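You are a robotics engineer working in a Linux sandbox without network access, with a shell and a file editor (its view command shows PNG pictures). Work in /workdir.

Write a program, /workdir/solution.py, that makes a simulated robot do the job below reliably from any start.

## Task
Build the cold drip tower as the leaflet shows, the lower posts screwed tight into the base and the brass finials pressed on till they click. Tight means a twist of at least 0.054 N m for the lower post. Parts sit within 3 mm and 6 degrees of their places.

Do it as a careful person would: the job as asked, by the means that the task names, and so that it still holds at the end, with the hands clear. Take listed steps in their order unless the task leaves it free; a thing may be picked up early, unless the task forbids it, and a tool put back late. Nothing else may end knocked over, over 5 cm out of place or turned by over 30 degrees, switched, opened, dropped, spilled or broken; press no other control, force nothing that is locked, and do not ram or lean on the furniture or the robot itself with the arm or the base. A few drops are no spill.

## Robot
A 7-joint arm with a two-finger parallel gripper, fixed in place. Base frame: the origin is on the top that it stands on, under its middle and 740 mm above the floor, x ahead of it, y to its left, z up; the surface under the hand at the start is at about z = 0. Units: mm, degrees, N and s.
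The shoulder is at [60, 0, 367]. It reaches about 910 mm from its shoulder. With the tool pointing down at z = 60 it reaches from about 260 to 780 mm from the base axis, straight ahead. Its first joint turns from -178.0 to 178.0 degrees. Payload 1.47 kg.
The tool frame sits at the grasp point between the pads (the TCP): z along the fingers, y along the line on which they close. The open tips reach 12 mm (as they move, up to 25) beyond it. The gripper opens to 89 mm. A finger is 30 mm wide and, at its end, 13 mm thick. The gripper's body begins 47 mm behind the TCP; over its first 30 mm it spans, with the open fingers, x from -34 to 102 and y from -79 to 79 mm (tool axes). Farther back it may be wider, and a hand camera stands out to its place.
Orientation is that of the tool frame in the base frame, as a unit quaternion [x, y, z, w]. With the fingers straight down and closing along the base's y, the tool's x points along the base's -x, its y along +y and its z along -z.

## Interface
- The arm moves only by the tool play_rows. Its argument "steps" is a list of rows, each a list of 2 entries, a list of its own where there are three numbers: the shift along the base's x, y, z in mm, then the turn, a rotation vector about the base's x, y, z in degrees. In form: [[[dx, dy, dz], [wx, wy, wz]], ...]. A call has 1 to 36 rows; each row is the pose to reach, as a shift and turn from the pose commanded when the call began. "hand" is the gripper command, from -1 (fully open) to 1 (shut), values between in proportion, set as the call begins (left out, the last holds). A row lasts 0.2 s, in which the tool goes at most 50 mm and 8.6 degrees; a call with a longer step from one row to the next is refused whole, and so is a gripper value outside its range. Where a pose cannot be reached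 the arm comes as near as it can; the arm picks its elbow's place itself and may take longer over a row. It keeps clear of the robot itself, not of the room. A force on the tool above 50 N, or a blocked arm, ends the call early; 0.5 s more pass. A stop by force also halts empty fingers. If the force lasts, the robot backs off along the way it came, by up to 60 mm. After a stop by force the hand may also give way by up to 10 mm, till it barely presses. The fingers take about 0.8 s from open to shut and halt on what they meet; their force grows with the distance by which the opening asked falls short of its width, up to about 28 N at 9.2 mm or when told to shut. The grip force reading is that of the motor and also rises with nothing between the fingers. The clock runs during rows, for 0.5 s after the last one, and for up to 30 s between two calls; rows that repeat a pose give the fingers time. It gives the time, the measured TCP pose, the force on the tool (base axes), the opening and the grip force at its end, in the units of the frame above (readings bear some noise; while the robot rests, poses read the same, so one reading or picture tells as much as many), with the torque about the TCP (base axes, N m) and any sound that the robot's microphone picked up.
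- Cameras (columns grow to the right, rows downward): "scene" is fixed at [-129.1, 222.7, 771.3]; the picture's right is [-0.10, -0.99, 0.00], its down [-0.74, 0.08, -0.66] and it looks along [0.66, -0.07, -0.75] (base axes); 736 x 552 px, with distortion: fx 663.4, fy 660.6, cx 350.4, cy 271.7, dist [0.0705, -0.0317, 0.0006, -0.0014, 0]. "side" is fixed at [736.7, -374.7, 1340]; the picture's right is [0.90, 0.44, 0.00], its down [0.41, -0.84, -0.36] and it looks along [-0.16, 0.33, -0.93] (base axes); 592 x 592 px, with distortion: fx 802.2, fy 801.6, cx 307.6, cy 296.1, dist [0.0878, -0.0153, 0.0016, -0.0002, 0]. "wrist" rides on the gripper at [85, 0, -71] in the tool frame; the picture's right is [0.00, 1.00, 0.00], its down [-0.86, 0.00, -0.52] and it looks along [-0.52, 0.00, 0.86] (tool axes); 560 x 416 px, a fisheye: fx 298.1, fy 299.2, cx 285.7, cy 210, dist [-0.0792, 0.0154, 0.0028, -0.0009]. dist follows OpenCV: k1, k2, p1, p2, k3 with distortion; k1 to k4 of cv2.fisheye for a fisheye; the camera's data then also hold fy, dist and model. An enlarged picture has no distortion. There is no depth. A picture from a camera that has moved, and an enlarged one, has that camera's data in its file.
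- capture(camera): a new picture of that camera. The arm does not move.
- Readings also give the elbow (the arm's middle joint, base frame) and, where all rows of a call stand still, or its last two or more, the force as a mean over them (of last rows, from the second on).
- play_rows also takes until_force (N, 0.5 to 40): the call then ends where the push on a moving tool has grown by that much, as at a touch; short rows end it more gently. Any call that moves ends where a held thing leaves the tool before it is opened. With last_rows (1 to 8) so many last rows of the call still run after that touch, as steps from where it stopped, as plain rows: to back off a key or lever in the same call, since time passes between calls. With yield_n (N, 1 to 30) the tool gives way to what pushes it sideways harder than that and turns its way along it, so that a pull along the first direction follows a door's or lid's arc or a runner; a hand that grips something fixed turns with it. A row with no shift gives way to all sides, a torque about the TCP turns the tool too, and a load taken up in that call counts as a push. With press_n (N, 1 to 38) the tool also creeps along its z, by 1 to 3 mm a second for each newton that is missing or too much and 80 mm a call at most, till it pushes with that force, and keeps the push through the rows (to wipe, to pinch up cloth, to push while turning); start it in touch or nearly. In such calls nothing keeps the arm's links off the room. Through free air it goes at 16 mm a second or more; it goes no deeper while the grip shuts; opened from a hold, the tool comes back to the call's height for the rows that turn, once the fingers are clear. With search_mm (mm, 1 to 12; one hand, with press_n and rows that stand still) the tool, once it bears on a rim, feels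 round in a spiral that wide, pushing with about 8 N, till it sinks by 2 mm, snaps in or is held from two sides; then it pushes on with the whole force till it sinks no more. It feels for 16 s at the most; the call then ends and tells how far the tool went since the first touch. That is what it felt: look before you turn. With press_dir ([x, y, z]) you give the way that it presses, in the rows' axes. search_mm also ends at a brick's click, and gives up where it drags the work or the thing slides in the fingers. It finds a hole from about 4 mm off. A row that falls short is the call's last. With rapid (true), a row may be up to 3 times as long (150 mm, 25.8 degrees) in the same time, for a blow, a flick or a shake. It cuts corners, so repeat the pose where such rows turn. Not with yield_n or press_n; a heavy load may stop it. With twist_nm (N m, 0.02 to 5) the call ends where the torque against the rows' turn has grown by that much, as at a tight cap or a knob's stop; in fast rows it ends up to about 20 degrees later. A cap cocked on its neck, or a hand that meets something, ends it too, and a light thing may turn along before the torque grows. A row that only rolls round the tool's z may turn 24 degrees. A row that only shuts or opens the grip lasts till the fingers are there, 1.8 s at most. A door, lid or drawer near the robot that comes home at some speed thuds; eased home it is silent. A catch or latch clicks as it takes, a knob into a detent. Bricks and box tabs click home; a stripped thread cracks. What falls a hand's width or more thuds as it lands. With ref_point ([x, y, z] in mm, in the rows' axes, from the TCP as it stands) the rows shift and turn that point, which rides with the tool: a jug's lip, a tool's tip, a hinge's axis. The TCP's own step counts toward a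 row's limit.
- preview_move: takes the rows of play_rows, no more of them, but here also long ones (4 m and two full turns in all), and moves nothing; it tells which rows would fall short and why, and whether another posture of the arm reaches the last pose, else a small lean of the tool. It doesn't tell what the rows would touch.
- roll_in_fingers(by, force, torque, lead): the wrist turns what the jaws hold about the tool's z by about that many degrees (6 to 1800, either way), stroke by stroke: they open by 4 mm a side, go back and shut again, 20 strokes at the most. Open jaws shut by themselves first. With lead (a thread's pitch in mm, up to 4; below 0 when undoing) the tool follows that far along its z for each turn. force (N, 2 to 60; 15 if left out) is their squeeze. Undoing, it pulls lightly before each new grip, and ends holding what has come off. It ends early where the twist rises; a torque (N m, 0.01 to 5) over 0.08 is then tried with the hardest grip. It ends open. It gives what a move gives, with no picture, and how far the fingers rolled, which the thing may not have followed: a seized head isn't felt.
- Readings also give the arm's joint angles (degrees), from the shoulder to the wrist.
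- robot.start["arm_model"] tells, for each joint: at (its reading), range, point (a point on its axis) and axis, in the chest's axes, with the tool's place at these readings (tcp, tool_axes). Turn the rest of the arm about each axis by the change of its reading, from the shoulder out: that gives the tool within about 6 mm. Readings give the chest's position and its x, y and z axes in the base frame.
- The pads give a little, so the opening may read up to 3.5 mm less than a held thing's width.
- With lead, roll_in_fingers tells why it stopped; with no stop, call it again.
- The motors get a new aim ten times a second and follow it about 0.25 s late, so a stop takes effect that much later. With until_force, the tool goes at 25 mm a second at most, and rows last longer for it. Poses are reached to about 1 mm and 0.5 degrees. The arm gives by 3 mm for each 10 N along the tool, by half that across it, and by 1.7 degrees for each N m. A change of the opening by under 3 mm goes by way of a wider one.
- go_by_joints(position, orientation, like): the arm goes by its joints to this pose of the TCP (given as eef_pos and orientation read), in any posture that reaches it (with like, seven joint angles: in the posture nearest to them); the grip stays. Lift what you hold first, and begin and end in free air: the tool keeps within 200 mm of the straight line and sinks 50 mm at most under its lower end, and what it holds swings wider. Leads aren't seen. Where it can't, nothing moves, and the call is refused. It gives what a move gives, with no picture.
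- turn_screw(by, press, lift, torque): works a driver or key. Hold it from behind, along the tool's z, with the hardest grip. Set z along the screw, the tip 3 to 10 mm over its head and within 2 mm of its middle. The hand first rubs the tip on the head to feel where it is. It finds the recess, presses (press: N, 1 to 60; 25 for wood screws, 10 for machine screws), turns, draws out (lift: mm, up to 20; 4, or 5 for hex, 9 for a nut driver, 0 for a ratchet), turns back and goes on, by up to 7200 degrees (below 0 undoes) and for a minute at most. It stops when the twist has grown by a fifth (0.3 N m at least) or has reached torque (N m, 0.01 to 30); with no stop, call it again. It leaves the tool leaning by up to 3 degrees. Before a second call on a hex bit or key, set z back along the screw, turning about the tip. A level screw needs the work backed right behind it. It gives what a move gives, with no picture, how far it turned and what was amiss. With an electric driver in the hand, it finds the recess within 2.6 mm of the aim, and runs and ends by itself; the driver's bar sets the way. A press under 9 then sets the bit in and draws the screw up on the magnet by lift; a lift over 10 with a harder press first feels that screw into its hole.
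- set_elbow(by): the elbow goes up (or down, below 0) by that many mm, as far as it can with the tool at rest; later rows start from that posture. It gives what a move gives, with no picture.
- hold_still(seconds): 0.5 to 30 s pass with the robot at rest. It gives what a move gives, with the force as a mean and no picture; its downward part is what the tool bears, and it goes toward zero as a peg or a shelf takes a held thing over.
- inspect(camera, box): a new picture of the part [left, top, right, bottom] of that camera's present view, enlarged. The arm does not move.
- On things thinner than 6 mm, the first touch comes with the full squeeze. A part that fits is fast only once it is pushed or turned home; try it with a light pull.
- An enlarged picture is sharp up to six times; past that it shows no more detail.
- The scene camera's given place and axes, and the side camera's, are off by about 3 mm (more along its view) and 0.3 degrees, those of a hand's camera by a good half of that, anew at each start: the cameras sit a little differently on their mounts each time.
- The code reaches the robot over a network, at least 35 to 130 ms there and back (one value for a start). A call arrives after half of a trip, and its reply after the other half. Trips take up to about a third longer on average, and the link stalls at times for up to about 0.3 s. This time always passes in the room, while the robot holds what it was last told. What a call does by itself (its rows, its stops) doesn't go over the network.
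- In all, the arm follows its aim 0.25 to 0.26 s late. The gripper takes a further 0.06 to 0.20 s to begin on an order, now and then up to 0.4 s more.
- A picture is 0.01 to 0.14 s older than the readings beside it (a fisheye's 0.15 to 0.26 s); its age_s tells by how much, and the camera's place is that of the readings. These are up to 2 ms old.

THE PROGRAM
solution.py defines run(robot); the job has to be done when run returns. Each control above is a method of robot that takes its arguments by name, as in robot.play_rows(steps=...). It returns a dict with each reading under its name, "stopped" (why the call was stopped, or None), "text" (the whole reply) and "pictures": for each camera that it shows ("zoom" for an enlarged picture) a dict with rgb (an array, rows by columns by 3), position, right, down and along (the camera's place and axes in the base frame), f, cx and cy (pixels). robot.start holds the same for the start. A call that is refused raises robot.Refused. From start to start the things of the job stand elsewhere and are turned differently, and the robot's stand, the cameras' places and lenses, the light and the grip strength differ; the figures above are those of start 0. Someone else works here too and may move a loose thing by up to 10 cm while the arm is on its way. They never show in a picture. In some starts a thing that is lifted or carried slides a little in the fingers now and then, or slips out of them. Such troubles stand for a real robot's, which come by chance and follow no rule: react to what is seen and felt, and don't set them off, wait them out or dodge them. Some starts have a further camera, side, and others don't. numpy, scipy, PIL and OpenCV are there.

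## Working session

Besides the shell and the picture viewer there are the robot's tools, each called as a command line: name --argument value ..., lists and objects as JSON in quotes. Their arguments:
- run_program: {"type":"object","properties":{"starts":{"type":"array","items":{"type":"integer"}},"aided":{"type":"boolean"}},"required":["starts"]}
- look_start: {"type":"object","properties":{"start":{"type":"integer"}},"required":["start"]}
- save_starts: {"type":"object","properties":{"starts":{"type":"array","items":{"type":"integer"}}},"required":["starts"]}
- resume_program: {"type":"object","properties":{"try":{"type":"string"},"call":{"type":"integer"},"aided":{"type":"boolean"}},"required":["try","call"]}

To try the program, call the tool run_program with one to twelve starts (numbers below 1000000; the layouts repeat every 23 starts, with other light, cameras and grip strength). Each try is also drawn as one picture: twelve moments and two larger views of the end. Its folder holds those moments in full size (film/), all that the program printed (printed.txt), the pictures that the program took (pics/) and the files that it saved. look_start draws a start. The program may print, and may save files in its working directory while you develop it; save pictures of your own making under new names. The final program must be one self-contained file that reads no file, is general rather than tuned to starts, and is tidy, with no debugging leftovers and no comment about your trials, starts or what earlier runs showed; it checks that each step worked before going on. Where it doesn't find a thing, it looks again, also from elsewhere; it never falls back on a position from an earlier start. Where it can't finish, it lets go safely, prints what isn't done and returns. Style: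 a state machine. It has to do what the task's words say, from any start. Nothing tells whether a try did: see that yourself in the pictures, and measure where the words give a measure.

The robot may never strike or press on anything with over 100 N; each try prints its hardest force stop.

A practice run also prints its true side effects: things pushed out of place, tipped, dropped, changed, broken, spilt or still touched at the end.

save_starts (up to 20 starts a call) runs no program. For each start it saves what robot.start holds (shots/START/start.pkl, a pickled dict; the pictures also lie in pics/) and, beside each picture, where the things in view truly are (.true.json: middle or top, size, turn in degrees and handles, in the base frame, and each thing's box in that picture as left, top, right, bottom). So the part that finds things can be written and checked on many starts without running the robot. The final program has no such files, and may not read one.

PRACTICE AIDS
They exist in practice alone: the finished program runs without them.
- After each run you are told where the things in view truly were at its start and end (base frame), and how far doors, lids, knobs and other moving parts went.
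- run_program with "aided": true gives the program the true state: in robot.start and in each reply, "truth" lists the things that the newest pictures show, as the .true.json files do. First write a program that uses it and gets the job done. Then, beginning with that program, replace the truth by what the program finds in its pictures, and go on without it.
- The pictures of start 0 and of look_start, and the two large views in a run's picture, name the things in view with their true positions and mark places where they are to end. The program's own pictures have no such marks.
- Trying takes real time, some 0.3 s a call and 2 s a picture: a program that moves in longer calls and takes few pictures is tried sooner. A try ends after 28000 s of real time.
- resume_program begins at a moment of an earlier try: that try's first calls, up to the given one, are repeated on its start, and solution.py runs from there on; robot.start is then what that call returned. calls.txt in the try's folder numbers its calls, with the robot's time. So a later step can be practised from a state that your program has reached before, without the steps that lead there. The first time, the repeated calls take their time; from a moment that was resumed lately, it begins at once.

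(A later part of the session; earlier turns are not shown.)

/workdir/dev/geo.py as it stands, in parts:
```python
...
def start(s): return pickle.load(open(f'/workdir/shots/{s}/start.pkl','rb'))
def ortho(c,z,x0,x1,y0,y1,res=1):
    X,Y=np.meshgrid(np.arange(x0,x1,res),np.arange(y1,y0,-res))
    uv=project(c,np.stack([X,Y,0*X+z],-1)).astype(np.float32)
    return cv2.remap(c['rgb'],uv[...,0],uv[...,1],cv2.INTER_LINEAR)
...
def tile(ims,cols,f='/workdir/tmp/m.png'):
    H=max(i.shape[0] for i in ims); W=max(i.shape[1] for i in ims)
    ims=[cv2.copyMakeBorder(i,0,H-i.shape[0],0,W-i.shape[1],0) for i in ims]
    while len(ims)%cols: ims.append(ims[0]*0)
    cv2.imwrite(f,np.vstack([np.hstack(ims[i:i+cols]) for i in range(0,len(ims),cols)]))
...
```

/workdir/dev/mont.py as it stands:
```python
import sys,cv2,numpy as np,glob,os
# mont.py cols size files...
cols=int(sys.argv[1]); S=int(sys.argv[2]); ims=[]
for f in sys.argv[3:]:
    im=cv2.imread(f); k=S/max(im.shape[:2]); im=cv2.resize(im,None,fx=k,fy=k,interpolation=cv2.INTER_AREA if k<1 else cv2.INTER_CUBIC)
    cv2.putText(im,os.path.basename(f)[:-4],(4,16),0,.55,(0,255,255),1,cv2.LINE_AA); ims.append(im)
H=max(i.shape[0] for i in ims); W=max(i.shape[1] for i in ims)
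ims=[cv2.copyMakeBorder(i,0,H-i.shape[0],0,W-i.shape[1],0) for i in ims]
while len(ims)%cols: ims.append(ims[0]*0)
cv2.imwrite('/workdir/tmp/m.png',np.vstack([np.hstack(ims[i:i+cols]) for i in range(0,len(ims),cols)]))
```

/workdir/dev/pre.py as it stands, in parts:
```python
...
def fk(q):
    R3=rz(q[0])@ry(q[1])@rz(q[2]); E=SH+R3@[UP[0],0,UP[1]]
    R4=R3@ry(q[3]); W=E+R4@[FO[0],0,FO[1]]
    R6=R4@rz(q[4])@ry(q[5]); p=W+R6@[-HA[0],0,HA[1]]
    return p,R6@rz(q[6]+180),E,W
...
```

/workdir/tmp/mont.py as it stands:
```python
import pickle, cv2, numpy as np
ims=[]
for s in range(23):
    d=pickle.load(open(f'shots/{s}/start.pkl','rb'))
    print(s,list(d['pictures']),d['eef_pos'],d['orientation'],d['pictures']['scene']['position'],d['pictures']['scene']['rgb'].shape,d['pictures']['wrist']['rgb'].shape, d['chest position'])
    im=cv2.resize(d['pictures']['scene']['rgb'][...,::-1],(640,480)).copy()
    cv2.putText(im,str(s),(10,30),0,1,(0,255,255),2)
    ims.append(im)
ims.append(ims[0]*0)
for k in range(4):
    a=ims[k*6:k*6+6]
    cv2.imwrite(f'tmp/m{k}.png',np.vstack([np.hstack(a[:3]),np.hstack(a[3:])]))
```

```bash
cd /workdir; cat dev/pre.py | sed -n 36,170p; cat dev/t1.py; cat dev/geo.py; cat tmp/col.py; cat tmp/a1.py; cat tmp/k1.py
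```

```text
        k={} if like is None else {'like':list(like)}
        return s.call('go_by_joints',position=list(map(float,p)),orientation=list(Rot.from_matrix(R).as_quat()),**k)
    def grip(s,h,n=5):
        return s.call('play_rows',steps=[[[0,0,0],[0,0,0]]]*n,hand=h)
    def save(s,name,p,r=None):
        cv2.imwrite(name+'.png',p['rgb'][...,::-1])
        pickle.dump(dict(pic=p,state={k:v for k,v in s.last.items() if k!='pictures'},truth=(r or {}).get('truth')),open(name+'.pkl','wb'))
    def cap(s,name,cam='wrist'):
        r=s.call('capture',camera=cam); p=r['pictures'][cam]; s.save(name,p,r); return p
    def zoom(s,name,box,cam='wrist'):
        r=s.call('inspect',camera=cam,box=[int(round(b)) for b in box]); p=r['pictures']['zoom']; s.save(name,p,r); return p
    def campose(s,target,dist,yaw,tilt):
        R=toolR(yaw,tilt); return np.array(target)-dist*R@CAMA-R@CAMP,R
    def zoomat(s,name,P,half,cam='wrist'):
        if cam=='wrist':
            R=s.R; c=dict(s.r.start['pictures']['wrist']); c['position']=s.p+R@CAMP; c['along']=R@CAMA; c['right']=R[:,1]; c['down']=np.cross(c['along'],c['right'])
        else: c=s.r.start['pictures'][cam]
        uv=project(c,np.array([P],float))[0]; h=half*c['f']/np.linalg.norm(np.array(P)-c['position'])
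        H,W=c['rgb'].shape[:2]
        return s.zoom(name,[max(0,uv[0]-h*W/H),max(0,uv[1]-h),min(W,uv[0]+h*W/H),min(H,uv[1]+h)],cam)
def project(c,P):
    Q=(np.asarray(P,float)-c['position'])@np.array([c['right'],c['down'],c['along']]).T
    x,y=Q[...,0]/Q[...,2],Q[...,1]/Q[...,2]
    m=c.get('model')
    if m=='fisheye':
        r=np.hypot(Q[...,0],Q[...,1])+1e-12; t=np.arctan2(r,Q[...,2]); k=c['dist']
        td=t*(1+k[0]*t**2+k[1]*t**4+k[2]*t**6+k[3]*t**8); x,y=Q[...,0]/r*td,Q[...,1]/r*td
    elif m=='radial':
        k1,k2,p1,p2,k3=c['dist']; r2=x*x+y*y; g=1+k1*r2+k2*r2**2+k3*r2**3
        x,y=x*g+2*p1*x*y+p2*(r2+2*x*x),y*g+p1*(r2+2*y*y)+2*p2*x*y
    return np.stack([c['f']*x+c['cx'],c.get('fy',c['f'])*y+c['cy']],-1)
import numpy as np
from scipy.spatial.transform import Rotation as Rot
SH=np.array([60.,0,367])
UP=(52.5,293.); FO=(-77.5,342.5); HA=(76.,246.8)
QLO=np.array([-175,-116,-175,-3,-175,-95,-175.]); QHI=np.array([175,118,175,181,175,178,175.])
def rz(a): return Rot.from_euler('z',a,degrees=True).as_matrix()
def ry(a): return Rot.from_euler('y',a,degrees=True).as_matrix()
def fk(q):
    R3=rz(q[0])@ry(q[1])@rz(q[2]); E=SH+R3@[UP[0],0,UP[1]]
    R4=R3@ry(q[3]); W=E+R4@[FO[0],0,FO[1]]
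    R6=R4@rz(q[4])@ry(q[5]); p=W+R6@[-HA[0],0,HA[1]]
    return p,R6@rz(q[6]+180),E,W
def postures(p,R,step=2.):
    q7=np.repeat(np.radians(np.arange(-170,170.1,step)),2); sg=np.tile([1,-1],len(q7)//2)
    z=R[:,2]; u=np.cos(q7)[:,None]*R[:,0]-np.sin(q7)[:,None]*R[:,1]
    W=p-HA[1]*z-HA[0]*u; d=np.linalg.norm(W-SH,axis=1); n=(W-SH)/d[:,None]
    a,b=np.hypot(*UP),np.hypot(*FO); ta,tb=np.arctan2(*UP),np.arctan2(*FO)
    with np.errstate(invalid='ignore'):
        bend=np.arccos((d*d-a*a-b*b)/(2*a*b)); q4=bend+ta-tb
        gam=np.arccos((d*d+b*b-a*a)/(2*d*b))-tb
        A,B=n@z,np.sum(n*u,1)
        q6=np.arctan2(B,A)+sg*np.arccos(np.cos(gam)/np.hypot(A,B))
    q6=(q6+np.pi/2+.5)%(2*np.pi)-np.pi/2-.5
    f=np.cos(q6)[:,None]*z+np.sin(q6)[:,None]*u
    y4=np.cross(n,f)/np.sin(gam)[:,None]; x4=np.cross(y4,f)
    E=W-FO[0]*x4-FO[1]*f
    z3=np.cos(q4)[:,None]*f-np.sin(q4)[:,None]*x4
    a6=np.cross(u,z); q5=np.arctan2(-np.sum(a6*x4,1),np.sum(a6*y4,1))
    s=np.where(np.sum(np.cross([0,0,1.],z3)*y4,1)>=0,1,-1)
    q2=s*np.arccos(np.clip(z3[:,2],-1,1)); q1=np.arctan2(s*z3[:,1],s*z3[:,0])
    y2=np.stack([-np.sin(q1),np.cos(q1),0*q1],1); x2=np.cross(y2,z3)
    q3=np.arctan2(-np.sum(y4*x2,1),np.sum(y4*y2,1))
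    Q=np.degrees(np.stack([q1,q2,q3,q4,q5,q6,q7],1))
    ok=np.all((Q>QLO+3)&(Q<QHI-3),1)
    return Q[ok],E[ok],W[ok]
def tip(o): return 12+np.sqrt(55**2-(35.465-(88.9-o)/2)**2)-42.04
def hand(o): return float(np.clip(1-2*o/88.9,-1,1))
def bestq(p,R):
    Q,E,W=postures(np.array(p,float),R)
    k=np.argmin(np.abs(Q[:,2])+.5*np.abs(Q[:,4])); return Q[k]
def goto(x,p,R):
    q=bestq(p,R); x.joints(p,R,like=q); return q
def ctr(x,name,near=None):
    T=[t for t in x.truth if t['name']==name]
    if near is not None: T.sort(key=lambda t:np.linalg.norm(np.array(t['centre'][:2])-near[:2]))
    return np.array(T[0]['centre'])
def aim(x,cam,target,above=12,yaw=None):
    d=np.array(target,float)-cam
    if yaw is None: yaw=np.degrees(np.arctan2(cam[1],cam[0]-60))
    e=np.array([np.cos(np.radians(yaw)),np.sin(np.radians(yaw)),0])
    tilt=np.degrees(np.arctan2(d@e,-d[2]))-above+31
    R=toolR(yaw,tilt); return np.array(cam)-R@CAMP,R
def zoomdir(x,name,P,half):
    R=x.R; c=dict(x.r.start['pictures']['wrist']); c['position']=x.p+R@CAMP; c['along']=R@CAMA; c['right']=R[:,1]; c['down']=np.cross(c['along'],c['right'])
    uv=project(c,np.array([P],float))[0]; h=half*c['f']
    return x.zoom(name,[max(0,uv[0]-h),max(0,uv[1]-h),min(560,uv[0]+h),min(416,uv[1]+h)])
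def line(x,p,R=None,v=40,fix=True,**k):
    p=np.array(p,float); R=x.R if R is None else R
    d=p-x.p; w=Rot.from_matrix(R@x.R.T).as_rotvec(degrees=True)
    n=max(1,int(np.ceil(max(np.linalg.norm(d)/v,np.linalg.norm(w)/5)*1.5)))
    u=np.arange(1,n+1)/n; u=u*u*(3-2*u)
    # rows are relative to the commanded pose
    d=p-x.cp; w=Rot.from_matrix(R@x.cR.T).as_rotvec(degrees=True)
    r=x.call('play_rows',steps=[[list(d*a),list(w*a)] for a in u],**k)
    x.cp,x.cR=(x.p,x.R) if r['stopped'] else (p,R)
    return r
def go(x,p,R):
    goto(x,p,R); x.cp,x.cR=np.array(p,float),R
def sync(x): x.cp,x.cR=x.p,x.R
def op(x,o,n=4): x.grip(hand(o) if o>0 else 1,n)
def txt(x,tag):
    t=x.last['text'].split('\n'); print(tag,'|',' ; '.join(l for l in t if not l.startswith(('elbow','chest','joints allow','stops so'))))
def truth(x,name,cam='scene'):
    r=x.call('capture',camera=cam)
    for t in r.get('truth',[]):
        if name in t['name']: print('   ',t['name'],t['centre'],t['yaw'],t['tilt'],t['foot_top_z'])
BC=np.array([540,21,32.])
INS=[BC+58*np.array([np.cos(a),np.sin(a),0]) for a in np.radians([90,330,210])]

def rows(x,d,n,**k):
    u=np.arange(1,n+1)/n
    return x.call('play_rows',steps=[[list(np.array(d)*a),[0,0,0]] for a in u],**k)
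def creep(x,p):
    line(x,p+np.array([0,0,6]),v=30); line(x,p,v=5)
def pick(x,foot,h,w,R,hi=120,free=14):
    p=np.array(foot,float)+[0,0,h]; a=p.copy(); a[2]=max(p[2]+70,hi)
    if x.p[2]<a[2]: line(x,[*x.p[:2],a[2]])
    go(x,a,R); op(x,min(88,w+free)); creep(x,p); op(x,0)
    off=x.R.T@(np.array(foot)-x.p); off[1]=0; x.off=off; print(' grip',x.last['opening'],off)
    line(x,a,v=25)
def place(x,foot,R,up,name,w,F=5,free=12,release=True,past=4):
    p=np.array(foot,float)-R@x.off; a=p+[0,0,up+40]
    if x.p[2]<a[2]: line(x,[*x.p[:2],a[2]])
    go(x,a,R); creep(x,p+[0,0,up+3])
    line(x,p-[0,0,past],until_force=F); print(name,'down',x.p-p,x.last['ft_force'],x.last['opening'],(x.last['stopped'] or '')[:30],[l for l in x.last['text'].split('\n') if 'sound' in l or 'heard' in l])
    if release: op(x,w+free); line(x,x.p+[0,0,60],v=25)
    return p
def run(robot):
    x=X(robot); sync(x); x.E=[]
    d=x.p.copy(); d[2]=330; line(x,d)
    for i,(p,R) in enumerate([([780,0,170],toolR(0,55)),([760,60,170],toolR(40,45)),([700,-100,170],toolR(-50,45)),([560,-150,170],toolR(-15,0)),([800,-200,200],toolR(-15,55,90))]):
        go(x,[600,-50,330],toolR(0,10)); q0=np.array(x.last['joint angles']); q=bestq(p,R); P=np.array([fk(q0+(q-q0)*u)[0] for u in np.linspace(0,1,30)]); print('sink',P[:,2].min()-p[2],q)
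        try: go(x,p,R)
        except Exception as e: print(e); continue
        print(x.last['time_s']); x.call('hold_still',seconds=.5); print(x.last['joint angles']); x.cap('a%d'%i,'scene'); x.cap('b%d'%i,'side')
    go(x,[500,-50,250],toolR(0)); L=[x.last['joint angles']]
    for p,R in (([650,100,250],toolR(40,20)),([350,150,250],toolR(70,-10)),([450,-100,200],toolR(-40,30)),([750,0,200],toolR(0,10)),([500,-50,250],toolR(0))):
        line(x,p,R); L.append((p,R,x.last['joint angles']))
    pickle.dump(L,open('L.pkl','wb'))
    line(x,[500,-50,200],until_force=3); print(x.last['text'],x.last.keys())
    print(robot.preview_move(steps=[[[100,0,0],[0,0,0]]]))
import numpy as np,cv2,pickle,sys
sys.path.insert(0,'/workdir/dev')
from xlib import project
def ray(c,uv):
    uv=np.array(uv,float).reshape(-1,1,2); K=np.array([[c['f'],0,c['cx']],[0,c.get('fy',c['f']),c['cy']],[0,0,1]])
    m=c.get('model')
    xy=(cv2.fisheye.undistortPoints(uv,K,c['dist']) if m=='fisheye' else cv2.undistortPoints(uv,K,c['dist'] if m else None)).reshape(-1,2)
    d=np.c_[xy,np.ones(len(xy))]@np.array([c['right'],c['down'],c['along']])
    return d/np.linalg.norm(d,axis=1)[:,None]
def hit(c,uv,val,ax=2):
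    d=ray(c,uv); return c['position']+d*((val-c['position'][ax])/d[:,ax])[:,None]
def start(s): return pickle.load(open(f'/workdir/shots/{s}/start.pkl','rb'))
def ortho(c,z,x0,x1,y0,y1,res=1):
    X,Y=np.meshgrid(np.arange(x0,x1,res),np.arange(y1,y0,-res))
    uv=project(c,np.stack([X,Y,0*X+z],-1)).astype(np.float32)
    return cv2.remap(c['rgb'],uv[...,0],uv[...,1],cv2.INTER_LINEAR)
from scipy.spatial.transform import Rotation as Rot
def load(f): return pickle.load(open(f,'rb'))
def pose(d): return np.array(d['state']['eef_pos']),Rot.from_quat(d['state']['orientation']).as_matrix()
def rect(c,o,a,b,ra,rb,k,grid=10,gamma=1):
    A,B=np.meshgrid(np.arange(ra[0],ra[1],1/k),np.arange(rb[0],rb[1],1/k))
    uv=project(c,o+A[...,None]*a+B[...,None]*b).astype(np.float32)
    im=cv2.remap(c['rgb'][...,::-1],uv[...,0],uv[...,1],cv2.INTER_CUBIC)
    im=(255*(im/255.)**gamma).astype(np.uint8)
    if grid:
        ov=im.copy()
        for v in range(int(np.ceil(ra[0]/grid))*grid,int(ra[1]),grid):
            x=int(round((v-ra[0])*k)); cv2.line(ov,(x,0),(x,9999),(255,255,0),1); cv2.putText(im,str(v),(x+1,10),0,.35,(0,255,255),1,cv2.LINE_AA);cv2.putText(ov,str(v),(x+1,10),0,.35,(0,255,255),1,cv2.LINE_AA)
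        for v in range(int(np.ceil(rb[0]/grid))*grid,int(rb[1]),grid):
            y=int(round((v-rb[0])*k)); cv2.line(ov,(0,y),(9999,y),(255,255,0),1); cv2.putText(im,str(v),(0,y-1),0,.35,(0,255,255),1,cv2.LINE_AA);cv2.putText(ov,str(v),(0,y-1),0,.35,(0,255,255),1,cv2.LINE_AA)
        im=cv2.addWeighted(im,.7,ov,.3,0)
    return im
def tile(ims,cols,f='/workdir/tmp/m.png'):
    H=max(i.shape[0] for i in ims); W=max(i.shape[1] for i in ims)
    ims=[cv2.copyMakeBorder(i,0,H-i.shape[0],0,W-i.shape[1],0) for i in ims]
    while len(ims)%cols: ims.append(ims[0]*0)
    cv2.imwrite(f,np.vstack([np.hstack(ims[i:i+cols]) for i in range(0,len(ims),cols)]))
def tri(cs,uvs):
    A=np.zeros((3,3)); b=np.zeros(3)
    for c,uv in zip(cs,uvs):
        d=ray(c,uv)[0]; M=np.eye(3)-np.outer(d,d); A+=M; b+=M@c['position']
    return np.linalg.solve(A,b)
import sys,glob; sys.path.insert(0,'/workdir/dev')
from cal import *
exec(open('dev/shapes0.py').read())
from kin0 import rz
def mask(v,b):
    m=np.zeros(v.rgb.shape[:2],np.uint8); f=np.linspace(0,2*np.pi,24); e=np.stack([np.cos(f),np.sin(f),0*f],1)
    U=[v.project(b.world(e*r+h*Z)) for r,h in b.shape.rh]
    for a,c in zip(U,U[1:]): cv2.fillConvexPoly(m,cv2.convexHull(np.round(np.r_[a,c]*8).astype(np.int32)),1,8,3)
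    return m
X=[];Y=[];RUN=[]
for run in sorted(glob.glob('runs/009*')+glob.glob('runs/010*')):
    D=[load(f'{run}/sv{i}.pkl') for i in range(6)]; T={}
    for d in D:
        for t in d['truth']: T[(t['name'],round(t['centre'][0]/9),round(t['centre'][1]/9))]=t
    T=list(T.values()); a=[t for t in T if t['name']=='wide holed shelf'][0]['yaw']; B=rz(a)
    vs=[View(d['pic']) for d in D]; Xs=[];Ys=[];bd=[]
    for v in vs:
        H,W=v.rgb.shape[:2]; u=np.stack(np.meshgrid(np.arange(W),np.arange(H)),-1); r=np.concatenate([(u-v.c)/v.f,np.ones((H,W,1))],-1)@v.A
        P=(v.C+r*((6-v.C[2])/r[...,2:]))@B
        lab=np.full((H,W),-1); lab[(P[...,0]>170)&(P[...,0]<1000)&(P[...,1]>-100)&(P[...,1]<285)]=5
        lab[(P[...,0]>170)&(P[...,0]<915)&(P[...,1]>-65)&(P[...,1]<230)]=0
        bodies=[(NAMES[t['name']],t) for t in T if t['name'] in NAMES]; cnt=np.zeros((H,W),int); put=[]
        for n,t in bodies+[('base',dict(centre=B@[540,21,22],tilt=0))]+[('lower',dict(centre=B@[505,193,75.5],tilt=0))]:
            b=Body(S[n],np.array(t['centre'])-Z*S[n].height/2); m=mask(v,b); big=cv2.dilate(m,np.ones((9,9) if t['tilt']<3 else (61,61)))>0; cnt+=big
            if t['tilt']<3 and n not in('lower','upper'): put.append((cv2.erode(m,np.ones((7,7)))>0,dict(finial=1,valve=1,lid=2,wide=2,narrow=2,base=2,carafe=3,grounds=3,water=3,filter=4,spreader=4)[n]))
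        lab[cnt>0]=-1
        for m,k in put: lab[m&(cnt==1)]=k
        lab[470:]=-1
        bd.append(v.img[lab==0])
        for k in range(6):
            px=v.img[lab==k]; px=px[np.random.permutation(len(px))[:400]]; Xs.append(px); Ys.append(np.full(len(px),k))
    w=np.median(np.concatenate(bd),0); print(run,w,np.log(w[0]/w[1]).round(3),np.log(w[1]/w[2]).round(3),[np.median(b[:,1]).round() for b in bd])
    X.append((np.concatenate(Xs)+3)/(w+3)); Y.append(np.concatenate(Ys))
X=np.log(np.concatenate(X)); Y=np.concatenate(Y); np.savez('tmp/col.npz',X=X,Y=Y)
F=np.c_[X[:,0]-X[:,1],X[:,1]-X[:,2],X[:,1]]
col=[(120,200,230),(0,140,255),(60,60,200),(200,220,0),(255,255,255),(0,160,0)]
ims=[]
for (i,j,ri,rj) in((0,1,(-.45,.7),(-.7,2)),(0,2,(-.45,.7),(-2.5,1)),(1,2,(-.7,2),(-2.5,1))):
    im=np.zeros((700,700,3),np.uint8); o=np.random.permutation(len(Y))[:70000]
    for t in np.arange(-3,3,.1 if i==0 else .25): x=int((t-ri[0])/(ri[1]-ri[0])*700); cv2.line(im,(x,0),(x,700),(50,50,50)); cv2.putText(im,'%.2f'%t,(x,10),0,.35,(255,255,255))
    for t in np.arange(-3,3,.25): y=int((rj[1]-t)/(rj[1]-rj[0])*700); cv2.line(im,(0,y),(700,y),(50,50,50)); cv2.putText(im,'%.2f'%t,(0,y),0,.35,(255,255,255))
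    x=np.clip((F[o,i]-ri[0])/(ri[1]-ri[0])*700,0,699).astype(int); y=np.clip((rj[1]-F[o,j])/(rj[1]-rj[0])*700,0,699).astype(int); im[y,x]=np.array(col)[Y[o]]; ims.append(im)
tile(ims,3)
import sys; sys.path.insert(0,'/workdir/dev')
from geo import *
from kin0 import *
def frames(q):
    R1=rz(q[0]); R2=R1@ry(q[1]); R3=R2@rz(q[2]); E=SH+R3@[UP[0],0,UP[1]]
    R4=R3@ry(q[3]); W=E+R4@[FO[0],0,FO[1]]; R5=R4@rz(q[4]); R6=R5@ry(q[5]); p=W+R6@[-HA[0],0,HA[1]]
    return {2:(SH,R2),3:(E,R3),4:(E,R4),5:(W,R5),6:(W,R6),7:(p,R6@rz(q[6]+180))}
S=[(2,0,0,0,62),(2,0,55,0,60),(2,0,50,70,52),(2,0,15,140,52),(3,-52,0,-110,52),(3,-35,45,-60,48),(3,0,45,0,50),(3,0,0,0,52),
(4,0,-60,0,50),(4,-40,-58,50,45),(4,-70,-20,105,45),(4,-77,0,160,45),(5,0,0,-150,43),(5,0,-28,-105,33),(5,0,-50,-55,30),(5,0,-45,0,42),(6,0,0,0,42),(6,0,35,0,42),(6,-40,30,-5,42),(6,-76,0,-5,43),(6,-76,0,35,43),(6,-76,0,75,43),(6,-76,0,115,43)]
if len(sys.argv)>1: exec(open(sys.argv[1]).read())
ims=[]
import glob
D=[(d['pic'],d['state']) for d in map(load,sorted(glob.glob('runs/021_start21/[ab]*.pkl'))[:9])]
for c,st in D:
    F=frames(st['joint angles']); im=c['rgb'][...,::-1].copy()
    for l,x,y,z,r in S:
        P=F[l][0]+F[l][1]@[x,y,z]; u=project(c,P[None])[0]; d=(P-c['position'])@c['along']
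        if d>50 and np.abs(u).max()<3000: cv2.circle(im,(int(u[0]),int(u[1])),int(r*c['f']/d),{2:(0,0,255),3:(0,160,0),4:(255,0,0),5:(0,160,255),6:(255,0,255)}[l],1,cv2.LINE_AA)
    ims.append(im)
tile(ims,3)
import sys; sys.path.insert(0,'/workdir/dev')
from kin0 import *
np.set_printoptions(precision=1,suppress=True)
def jac(q):
    p,R,_,_=fk(q); J=np.zeros((6,7))
    for i in range(7):
        p2,R2,_,_=fk(q+1e-3*np.eye(7)[i]); J[:3,i]=(p2-p)/1e-3; J[3:,i]=Rot.from_matrix(R2@R.T).as_rotvec(degrees=True)/1e-3
    return p,R,J
def track(q,pts,w=np.ones(7)):
    q=np.array(q,float); R0=fk(q)[1]
    for P in pts:
        a=fk(q)[0]
        for u in np.linspace(0,1,30)[1:]:
            for _ in range(2):
                p,R,J=jac(q); e=np.r_[a+(np.array(P)-a)*u-p,Rot.from_matrix(R0@R.T).as_rotvec(degrees=True)]
                q=q+w*(np.linalg.pinv(J*w)@e)
    return q
print(track([42.9,13.4,-12.6,144.5,7.2,22.6,24.2],[(405,193,230),(540,79,230),(540,79,130)]),[30.5,23.3,-21.0,124.4,14.3,34.5,-0.6])
q=[-12.7,75.8,13.6,55.4,49.9,25.4,-89.4]
print(track(q,[(850,-25,305)]),[-11.3,47.7,6.5,65.8,41.4,39.4,-69.5]); print(track(q,[(850,-25,305),(560.5,-15.4,297.2)]),[-21.0,-4.9,11.9,138.2,72.5,32.5,-102.9])
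print(track([-5.2,68.5,3.4,79.8,-2.4,-13.4,-2.4],[(826,-30,314)]),[-6.5,36.2,4.8,89.8,-1.8,9.0,-2.0])
print(track([6.9,14.8,-4.4,125.7,1.9,39.7,1.3],[(537,20.4,225.8)]),[6.9,9.1,-4.6,123.7,1.1,47.3,1.7])
```

View /workdir/start0/pics/000_scene.png

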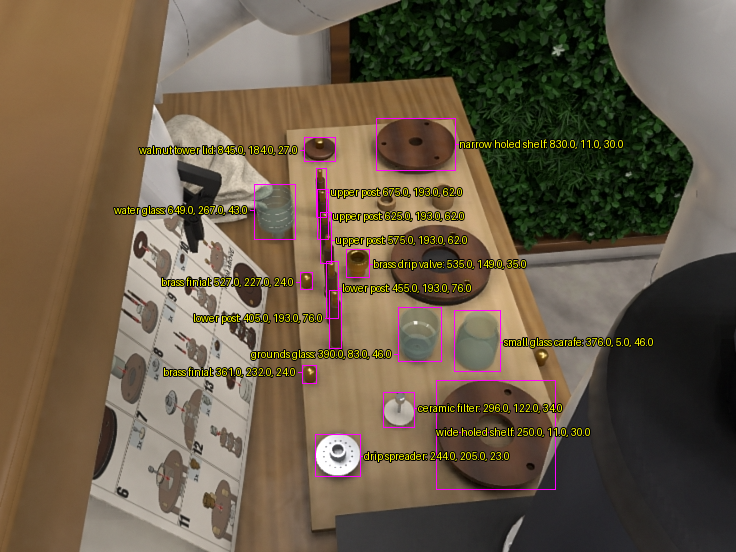

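```bash
cd /workdir; python3 dev/mont.py 3 560 runs/009_start4/sv{0,1,2,3,4,5}.png; cat dev/xlib.py | sed -n 1,36p; cat dev/e4.py
```

```text
import numpy as np, cv2, time, pickle
from scipy.spatial.transform import Rotation as Rot
np.set_printoptions(precision=2,suppress=True,linewidth=150)
def unit(v):
    v=np.asarray(v,float); return v/np.linalg.norm(v)
CAMP=np.array([85.,0,-71]); CAMA=unit([-0.5161,0,0.8565])
def toolR(yaw,tilt=0,roll=0):
    # tool x toward yaw, z down; tilt>0: z leans toward yaw
    return (Rot.from_euler('z',yaw,degrees=True)*Rot.from_euler('y',-tilt,degrees=True)*Rot.from_euler('x',180,degrees=True)*Rot.from_euler('z',roll,degrees=True)).as_matrix()
class X:
    def __init__(s,robot):
        s.r=robot; s.last=robot.start; s.hand=None; s.log=[]; s.dt=0
    @property
    def p(s): return np.array(s.last['eef_pos'])
    @property
    def R(s): return Rot.from_quat(s.last['orientation']).as_matrix()
    def call(s,name,**k):
        t=time.time()
        r=getattr(s.r,name)(**k)
        if 'eef_pos' in r: s.last=r
        s.dt=time.time()-t
        return r
    def show(s,tag=''):
        l=s.last
        print(tag,'t',l['time_s'],'p',l['eef_pos'],'F',l['ft_force'],'T',l['torque'],'op',l['opening'],l['gripper_force'],'q',l['joint angles'],'stop',l['stopped'],'real %.1f'%s.dt)
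    def move(s,p=None,R=None,step=40,rstep=8,pad=0,**k):
        p=s.p if p is None else np.array(p,float); R=s.R if R is None else R
        while True:
            d=p-s.p; w=Rot.from_matrix(R@s.R.T).as_rotvec(degrees=True)
            n=max(1,int(np.ceil(max(np.linalg.norm(d)/step,np.linalg.norm(w)/rstep))))
            m=min(n,36-pad)
            rows=[[list(d*i/n),list(w*i/n)] for i in range(1,m+1)]
            r=s.call('play_rows',steps=rows+[rows[-1]]*pad,**k)
            if m==n or r['stopped']: return r
    def joints(s,p,R,like=None):
        k={} if like is None else {'like':list(like)}
def aim(x,cam,target,above=12,yaw=None):
    d=np.array(target,float)-cam
    if yaw is None: yaw=np.degrees(np.arctan2(cam[1],cam[0]-60))
    e=np.array([np.cos(np.radians(yaw)),np.sin(np.radians(yaw)),0])
    tilt=np.degrees(np.arctan2(d@e,-d[2]))-above+31
    R=toolR(yaw,tilt); return np.array(cam)-R@CAMP,R
def zoomdir(x,name,P,half):
    R=x.R; c=dict(x.r.start['pictures']['wrist']); c['position']=x.p+R@CAMP; c['along']=R@CAMA; c['right']=R[:,1]; c['down']=np.cross(c['along'],c['right'])
    uv=project(c,np.array([P],float))[0]; h=half*c['f']
    return x.zoom(name,[max(0,uv[0]-h),max(0,uv[1]-h),min(560,uv[0]+h),min(416,uv[1]+h)])
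def run(robot):
    x=X(robot); x.truth=robot.start['truth']; t0=time.time()
    a=[t for t in x.truth if 'post' in t['name']][0]['yaw']; B=rz(a)
    p=np.array([400,-130,330.]); R=toolR(-20,20)
    d=x.p.copy(); d[2]=330; x.move(d)
    goto(x,p,R); x.zoom('first',[70,0,490,300])
    for i,(c,t) in enumerate([((400,-10,400),(300,40,12)),((580,-10,400),(540,40,12)),((740,-10,400),(790,40,12)),((720,230,400),(790,200,12)),((540,260,400),(540,190,12)),((330,260,400),(290,190,12))]):
        c=B@np.array(c,float); t=B@np.array(t,float)
        p,R=aim(x,c,t,yaw=a+(0 if i<5 else 30)); goto(x,p,R); zoomdir(x,'sv%d'%i,t,.52)

    if abs(robot.start['eef_pos'][0]-271.7)>1: return
    for n,(tg,half) in dict(base=((540,50,30),85),narrow=((830,11,30),85),wide=((250,11,30),85),lid=((865,184,27),38),water=((638,287,43),55),valve=((659,-38,35),35),upper=((675,193,62),60),lower=((505,193,76),70),finial=((766,108,24),20),grounds=((330,132,44),45),spreader=((310,241,23),35),filter=((218,235,34),35),carafe=((361,-22,46),48),ring1=((390,83,18),30),ring2=((690,83,18),30),ring3=((690,-28,25),30)).items():
        tg=np.array(tg,float); az=np.degrees(np.arctan2(tg[1],tg[0]-60)); r=np.hypot(tg[0]-60,tg[1])
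        V=[(az,45),(az-35,62),(az+150,-25)] if r>700 else [(az,0),(az-80,0),(az+150,-15)] if r>330 else [(az,-10),(az-80,0),(az+50,0)]
        if n=='base': V=[(az,0),(az-80,0),(az+80,0),(az+160,-10),(az-160,-10),(az,31),(az,55)]
        for j,(yaw,tilt) in enumerate(V):
            p,R=x.campose(tg,300 if half>50 else 270,yaw,tilt)
            if n in('base',) and j%2: p[2]-=40
            p[2]=max(p[2],185)
            try:
                goto(x,p,R); zoomdir(x,'c_%s%d'%(n,j),tg,half/np.linalg.norm(tg-x.p-x.R@CAMP))
            except Exception as e: print(n,j,str(e)[:40])
```

View /workdir/tmp/m.png

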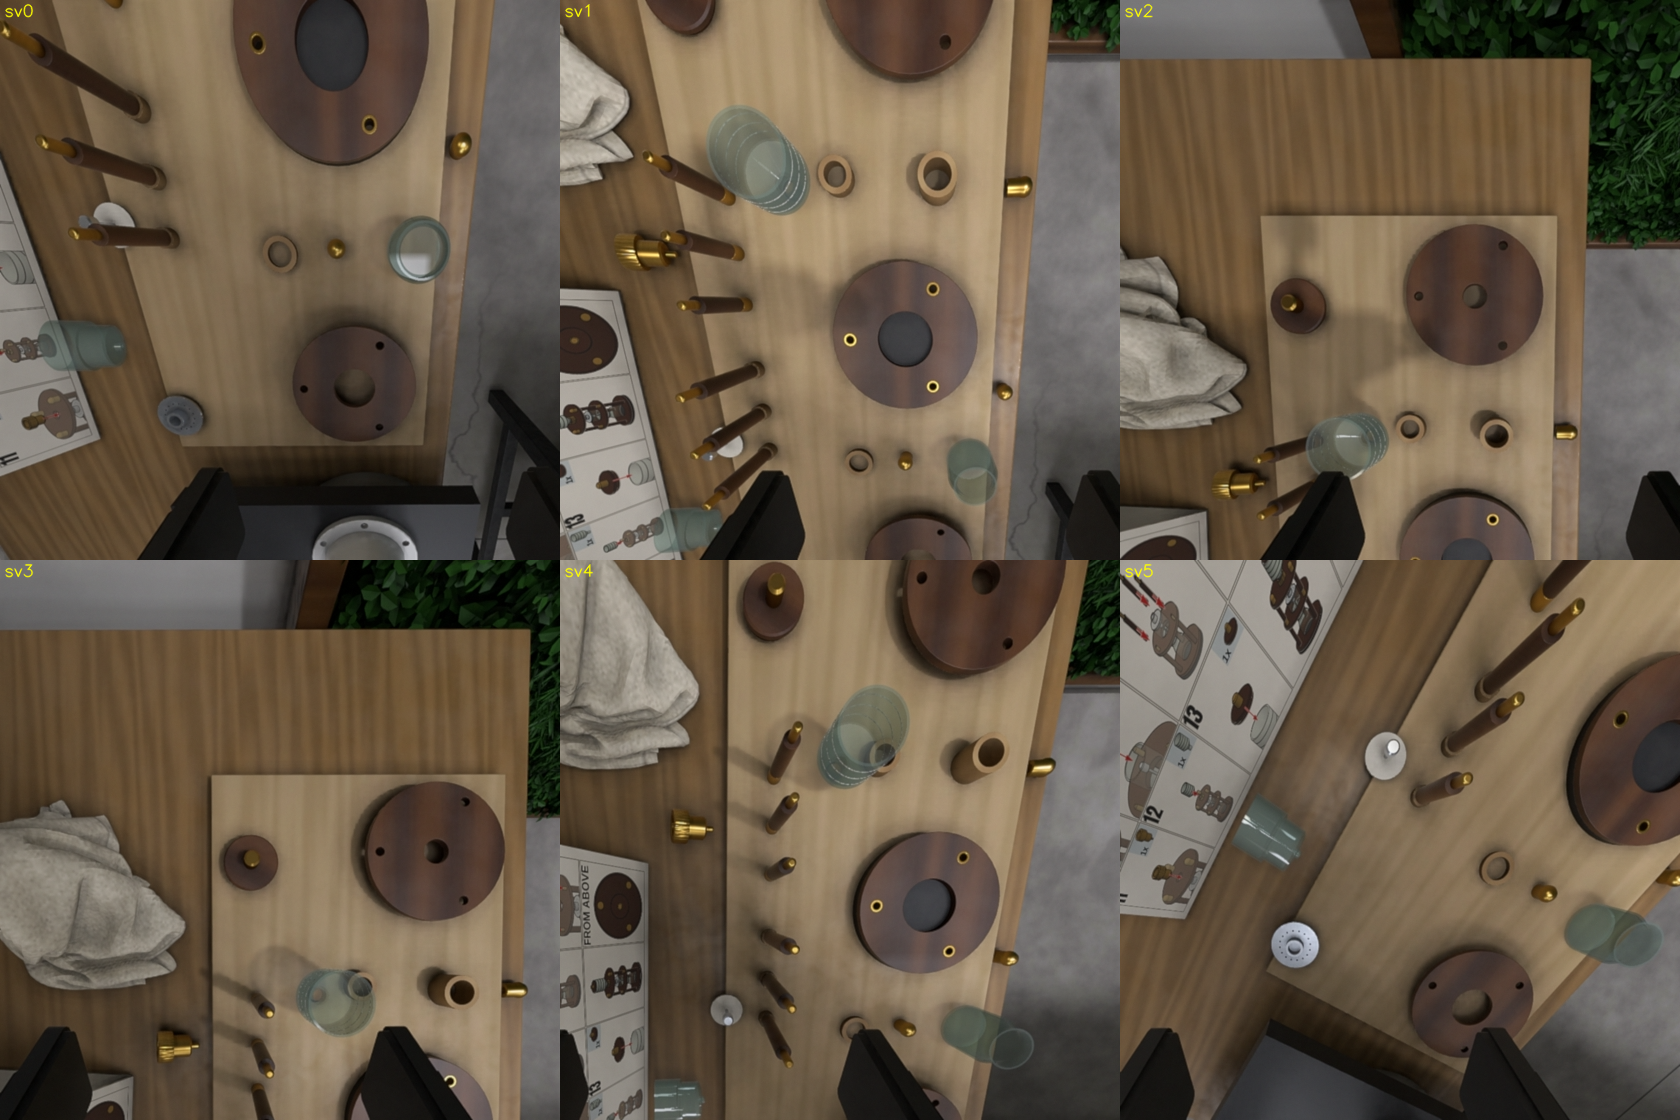

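```bash
cd /workdir; cat > tmp/s1.py <<'E'
import sys; sys.path.insert(0,'dev')
from geo import *; from kin0 import *
np.set_printoptions(precision=1,suppress=True,linewidth=170)
ims=[]
for s in range(23):
    d=start(s); p=fk(d['joint angles'])[0]
    print(s,d['eef_pos'],(p-d['eef_pos']),d['chest position'],list(d['pictures']),np.array(d['pictures']['scene']['position']), d['pictures']['scene']['rgb'].shape, d['pictures']['scene'].get('model'))
    ims.append(ortho(d['pictures']['scene'],30,-100,1100,-900,600,5)[...,::-1])
tile(ims,8)
E
python3 tmp/s1.py
```

```text
0 [354.6, 383.3, 302.6] [ 0.7 -0.5 -0.1] [-0.1, 0.2, 367.0] ['scene', 'wrist', 'side'] [-129.1  222.7  771.3] (552, 736, 3) radial
1 [393.8, -204.4, 313.6] [ 0.1 -0.6 -0. ] [-0.0, 0.2, 366.9] ['scene', 'wrist', 'side'] [-332.5 -339.1  667.6] (552, 736, 3) radial
2 [308.5, 291.7, 323.4] [0.3 0.1 0.3] [0.1, -0.0, 367.1] ['scene', 'wrist', 'side'] [  34.3 -471.1  705.5] (552, 736, 3) radial
3 [455.9, -80.8, 325.5] [ 0.  -0.1  0.4] [-0.0, -0.1, 367.2] ['scene', 'wrist', 'side'] [ -65.4 -477.8  655.4] (552, 736, 3) radial
4 [476.7, -240.7, 294.4] [-0.3 -0.1  0. ] [0.0, -0.0, 367.1] ['scene', 'wrist', 'side'] [ -48.9 -373.9  727.8] (552, 736, 3) radial
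5 [462.3, 253.9, 316.8] [-0.1  0.4  0.1] [-0.1, 0.2, 367.0] ['scene', 'wrist', 'side'] [  27.6 -423.1  785.1] (552, 736, 3) radial
6 [461.2, -37.1, 300.7] [-0.3 -0.1 -0.3] [-0.2, -0.2, 366.9] ['scene', 'wrist', 'side'] [-334.  -208.8  728.1] (552, 736, 3) radial
7 [364.3, -300.7, 264.7] [ 0.1  0.  -0.4] [-0.3, 0.2, 366.9] ['scene', 'wrist', 'side'] [-277.3 -294.8  849.7] (552, 736, 3) radial
8 [490.0, -212.6, 257.0] [-0.1  0.2 -0.2] [-0.1, -0.0, 366.9] ['scene', 'wrist', 'side'] [ 366.1 -931.4  890.5] (552, 736, 3) radial
9 [261.0, -381.6, 331.6] [-0.1 -0.1 -0. ] [-0.0, 0.0, 367.2] ['scene', 'wrist', 'side'] [-347.4 -172.4  659.5] (552, 736, 3) radial
10 [384.0, -30.6, 362.2] [ 0.1 -0.4 -0.1] [0.2, 0.0, 367.0] ['scene', 'wrist', 'side'] [   1.5 -519.9  712. ] (552, 736, 3) radial
11 [421.7, -253.2, 345.3] [ 0.2  0.2 -0.3] [-0.0, -0.1, 367.0] ['scene', 'wrist', 'side'] [  50.  -500.   595.9] (552, 736, 3) radial
12 [451.4, 285.1, 270.7] [ 0.2 -0.3  0.2] [0.1, -0.0, 366.8] ['scene', 'wrist', 'side'] [ 181.4 -425.6  879. ] (552, 736, 3) radial
13 [393.1, -41.8, 348.8] [-0.2 -0.3  0.1] [0.1, -0.2, 367.1] ['scene', 'wrist', 'side'] [ 296.  -593.6 1082.9] (552, 736, 3) radial
14 [453.9, -42.6, 336.5] [ 0.2 -0.2  0.2] [0.2, -0.1, 366.9] ['scene', 'wrist', 'side'] [ 505.3 -864.6  917.1] (552, 736, 3) radial
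15 [216.8, 328.8, 299.4] [-0.2 -0.1 -0.2] [0.0, -0.0, 366.8] ['scene', 'wrist', 'side'] [  32.3 -394.3  778.7] (552, 736, 3) radial
16 [455.2, 84.2, 280.3] [-0.1  0.1 -0.2] [0.1, 0.1, 366.9] ['scene', 'wrist', 'side'] [ 220.  -650.   755.8] (552, 736, 3) radial
17 [358.9, -294.6, 304.0] [-0.3 -0.7  0. ] [0.1, 0.2, 366.9] ['scene', 'wrist', 'side'] [-285.7 -266.2  820.6] (552, 736, 3) radial
18 [488.7, -215.5, 298.1] [-0.2 -0.6  0.1] [-0.1, 0.1, 366.9] ['scene', 'wrist', 'side'] [ 995.8 -309.3  909.7] (552, 736, 3) radial
19 [373.2, -337.8, 278.6] [0.5 0.5 0.3] [0.0, 0.0, 367.0] ['scene', 'wrist', 'side'] [-339.5 -385.   702.8] (552, 736, 3) radial
20 [291.1, 299.3, 275.8] [-0.  -0.1 -0.1] [-0.1, -0.1, 366.9] ['scene', 'wrist', 'side'] [-205.7   47.6  781.7] (552, 736, 3) radial
21 [271.7, 361.8, 253.0] [-0.1 -0.2  0. ] [-0.1, -0.1, 366.8] ['scene', 'wrist', 'side'] [ 967.5 -298.4  945.1] (552, 736, 3) radial
22 [312.7, -373.3, 296.0] [ 0.  -0.  -0.1] [0.0, 0.0, 366.9] ['scene', 'wrist', 'side'] [-335.3  -83.   651.8] (552, 736, 3) radial
```

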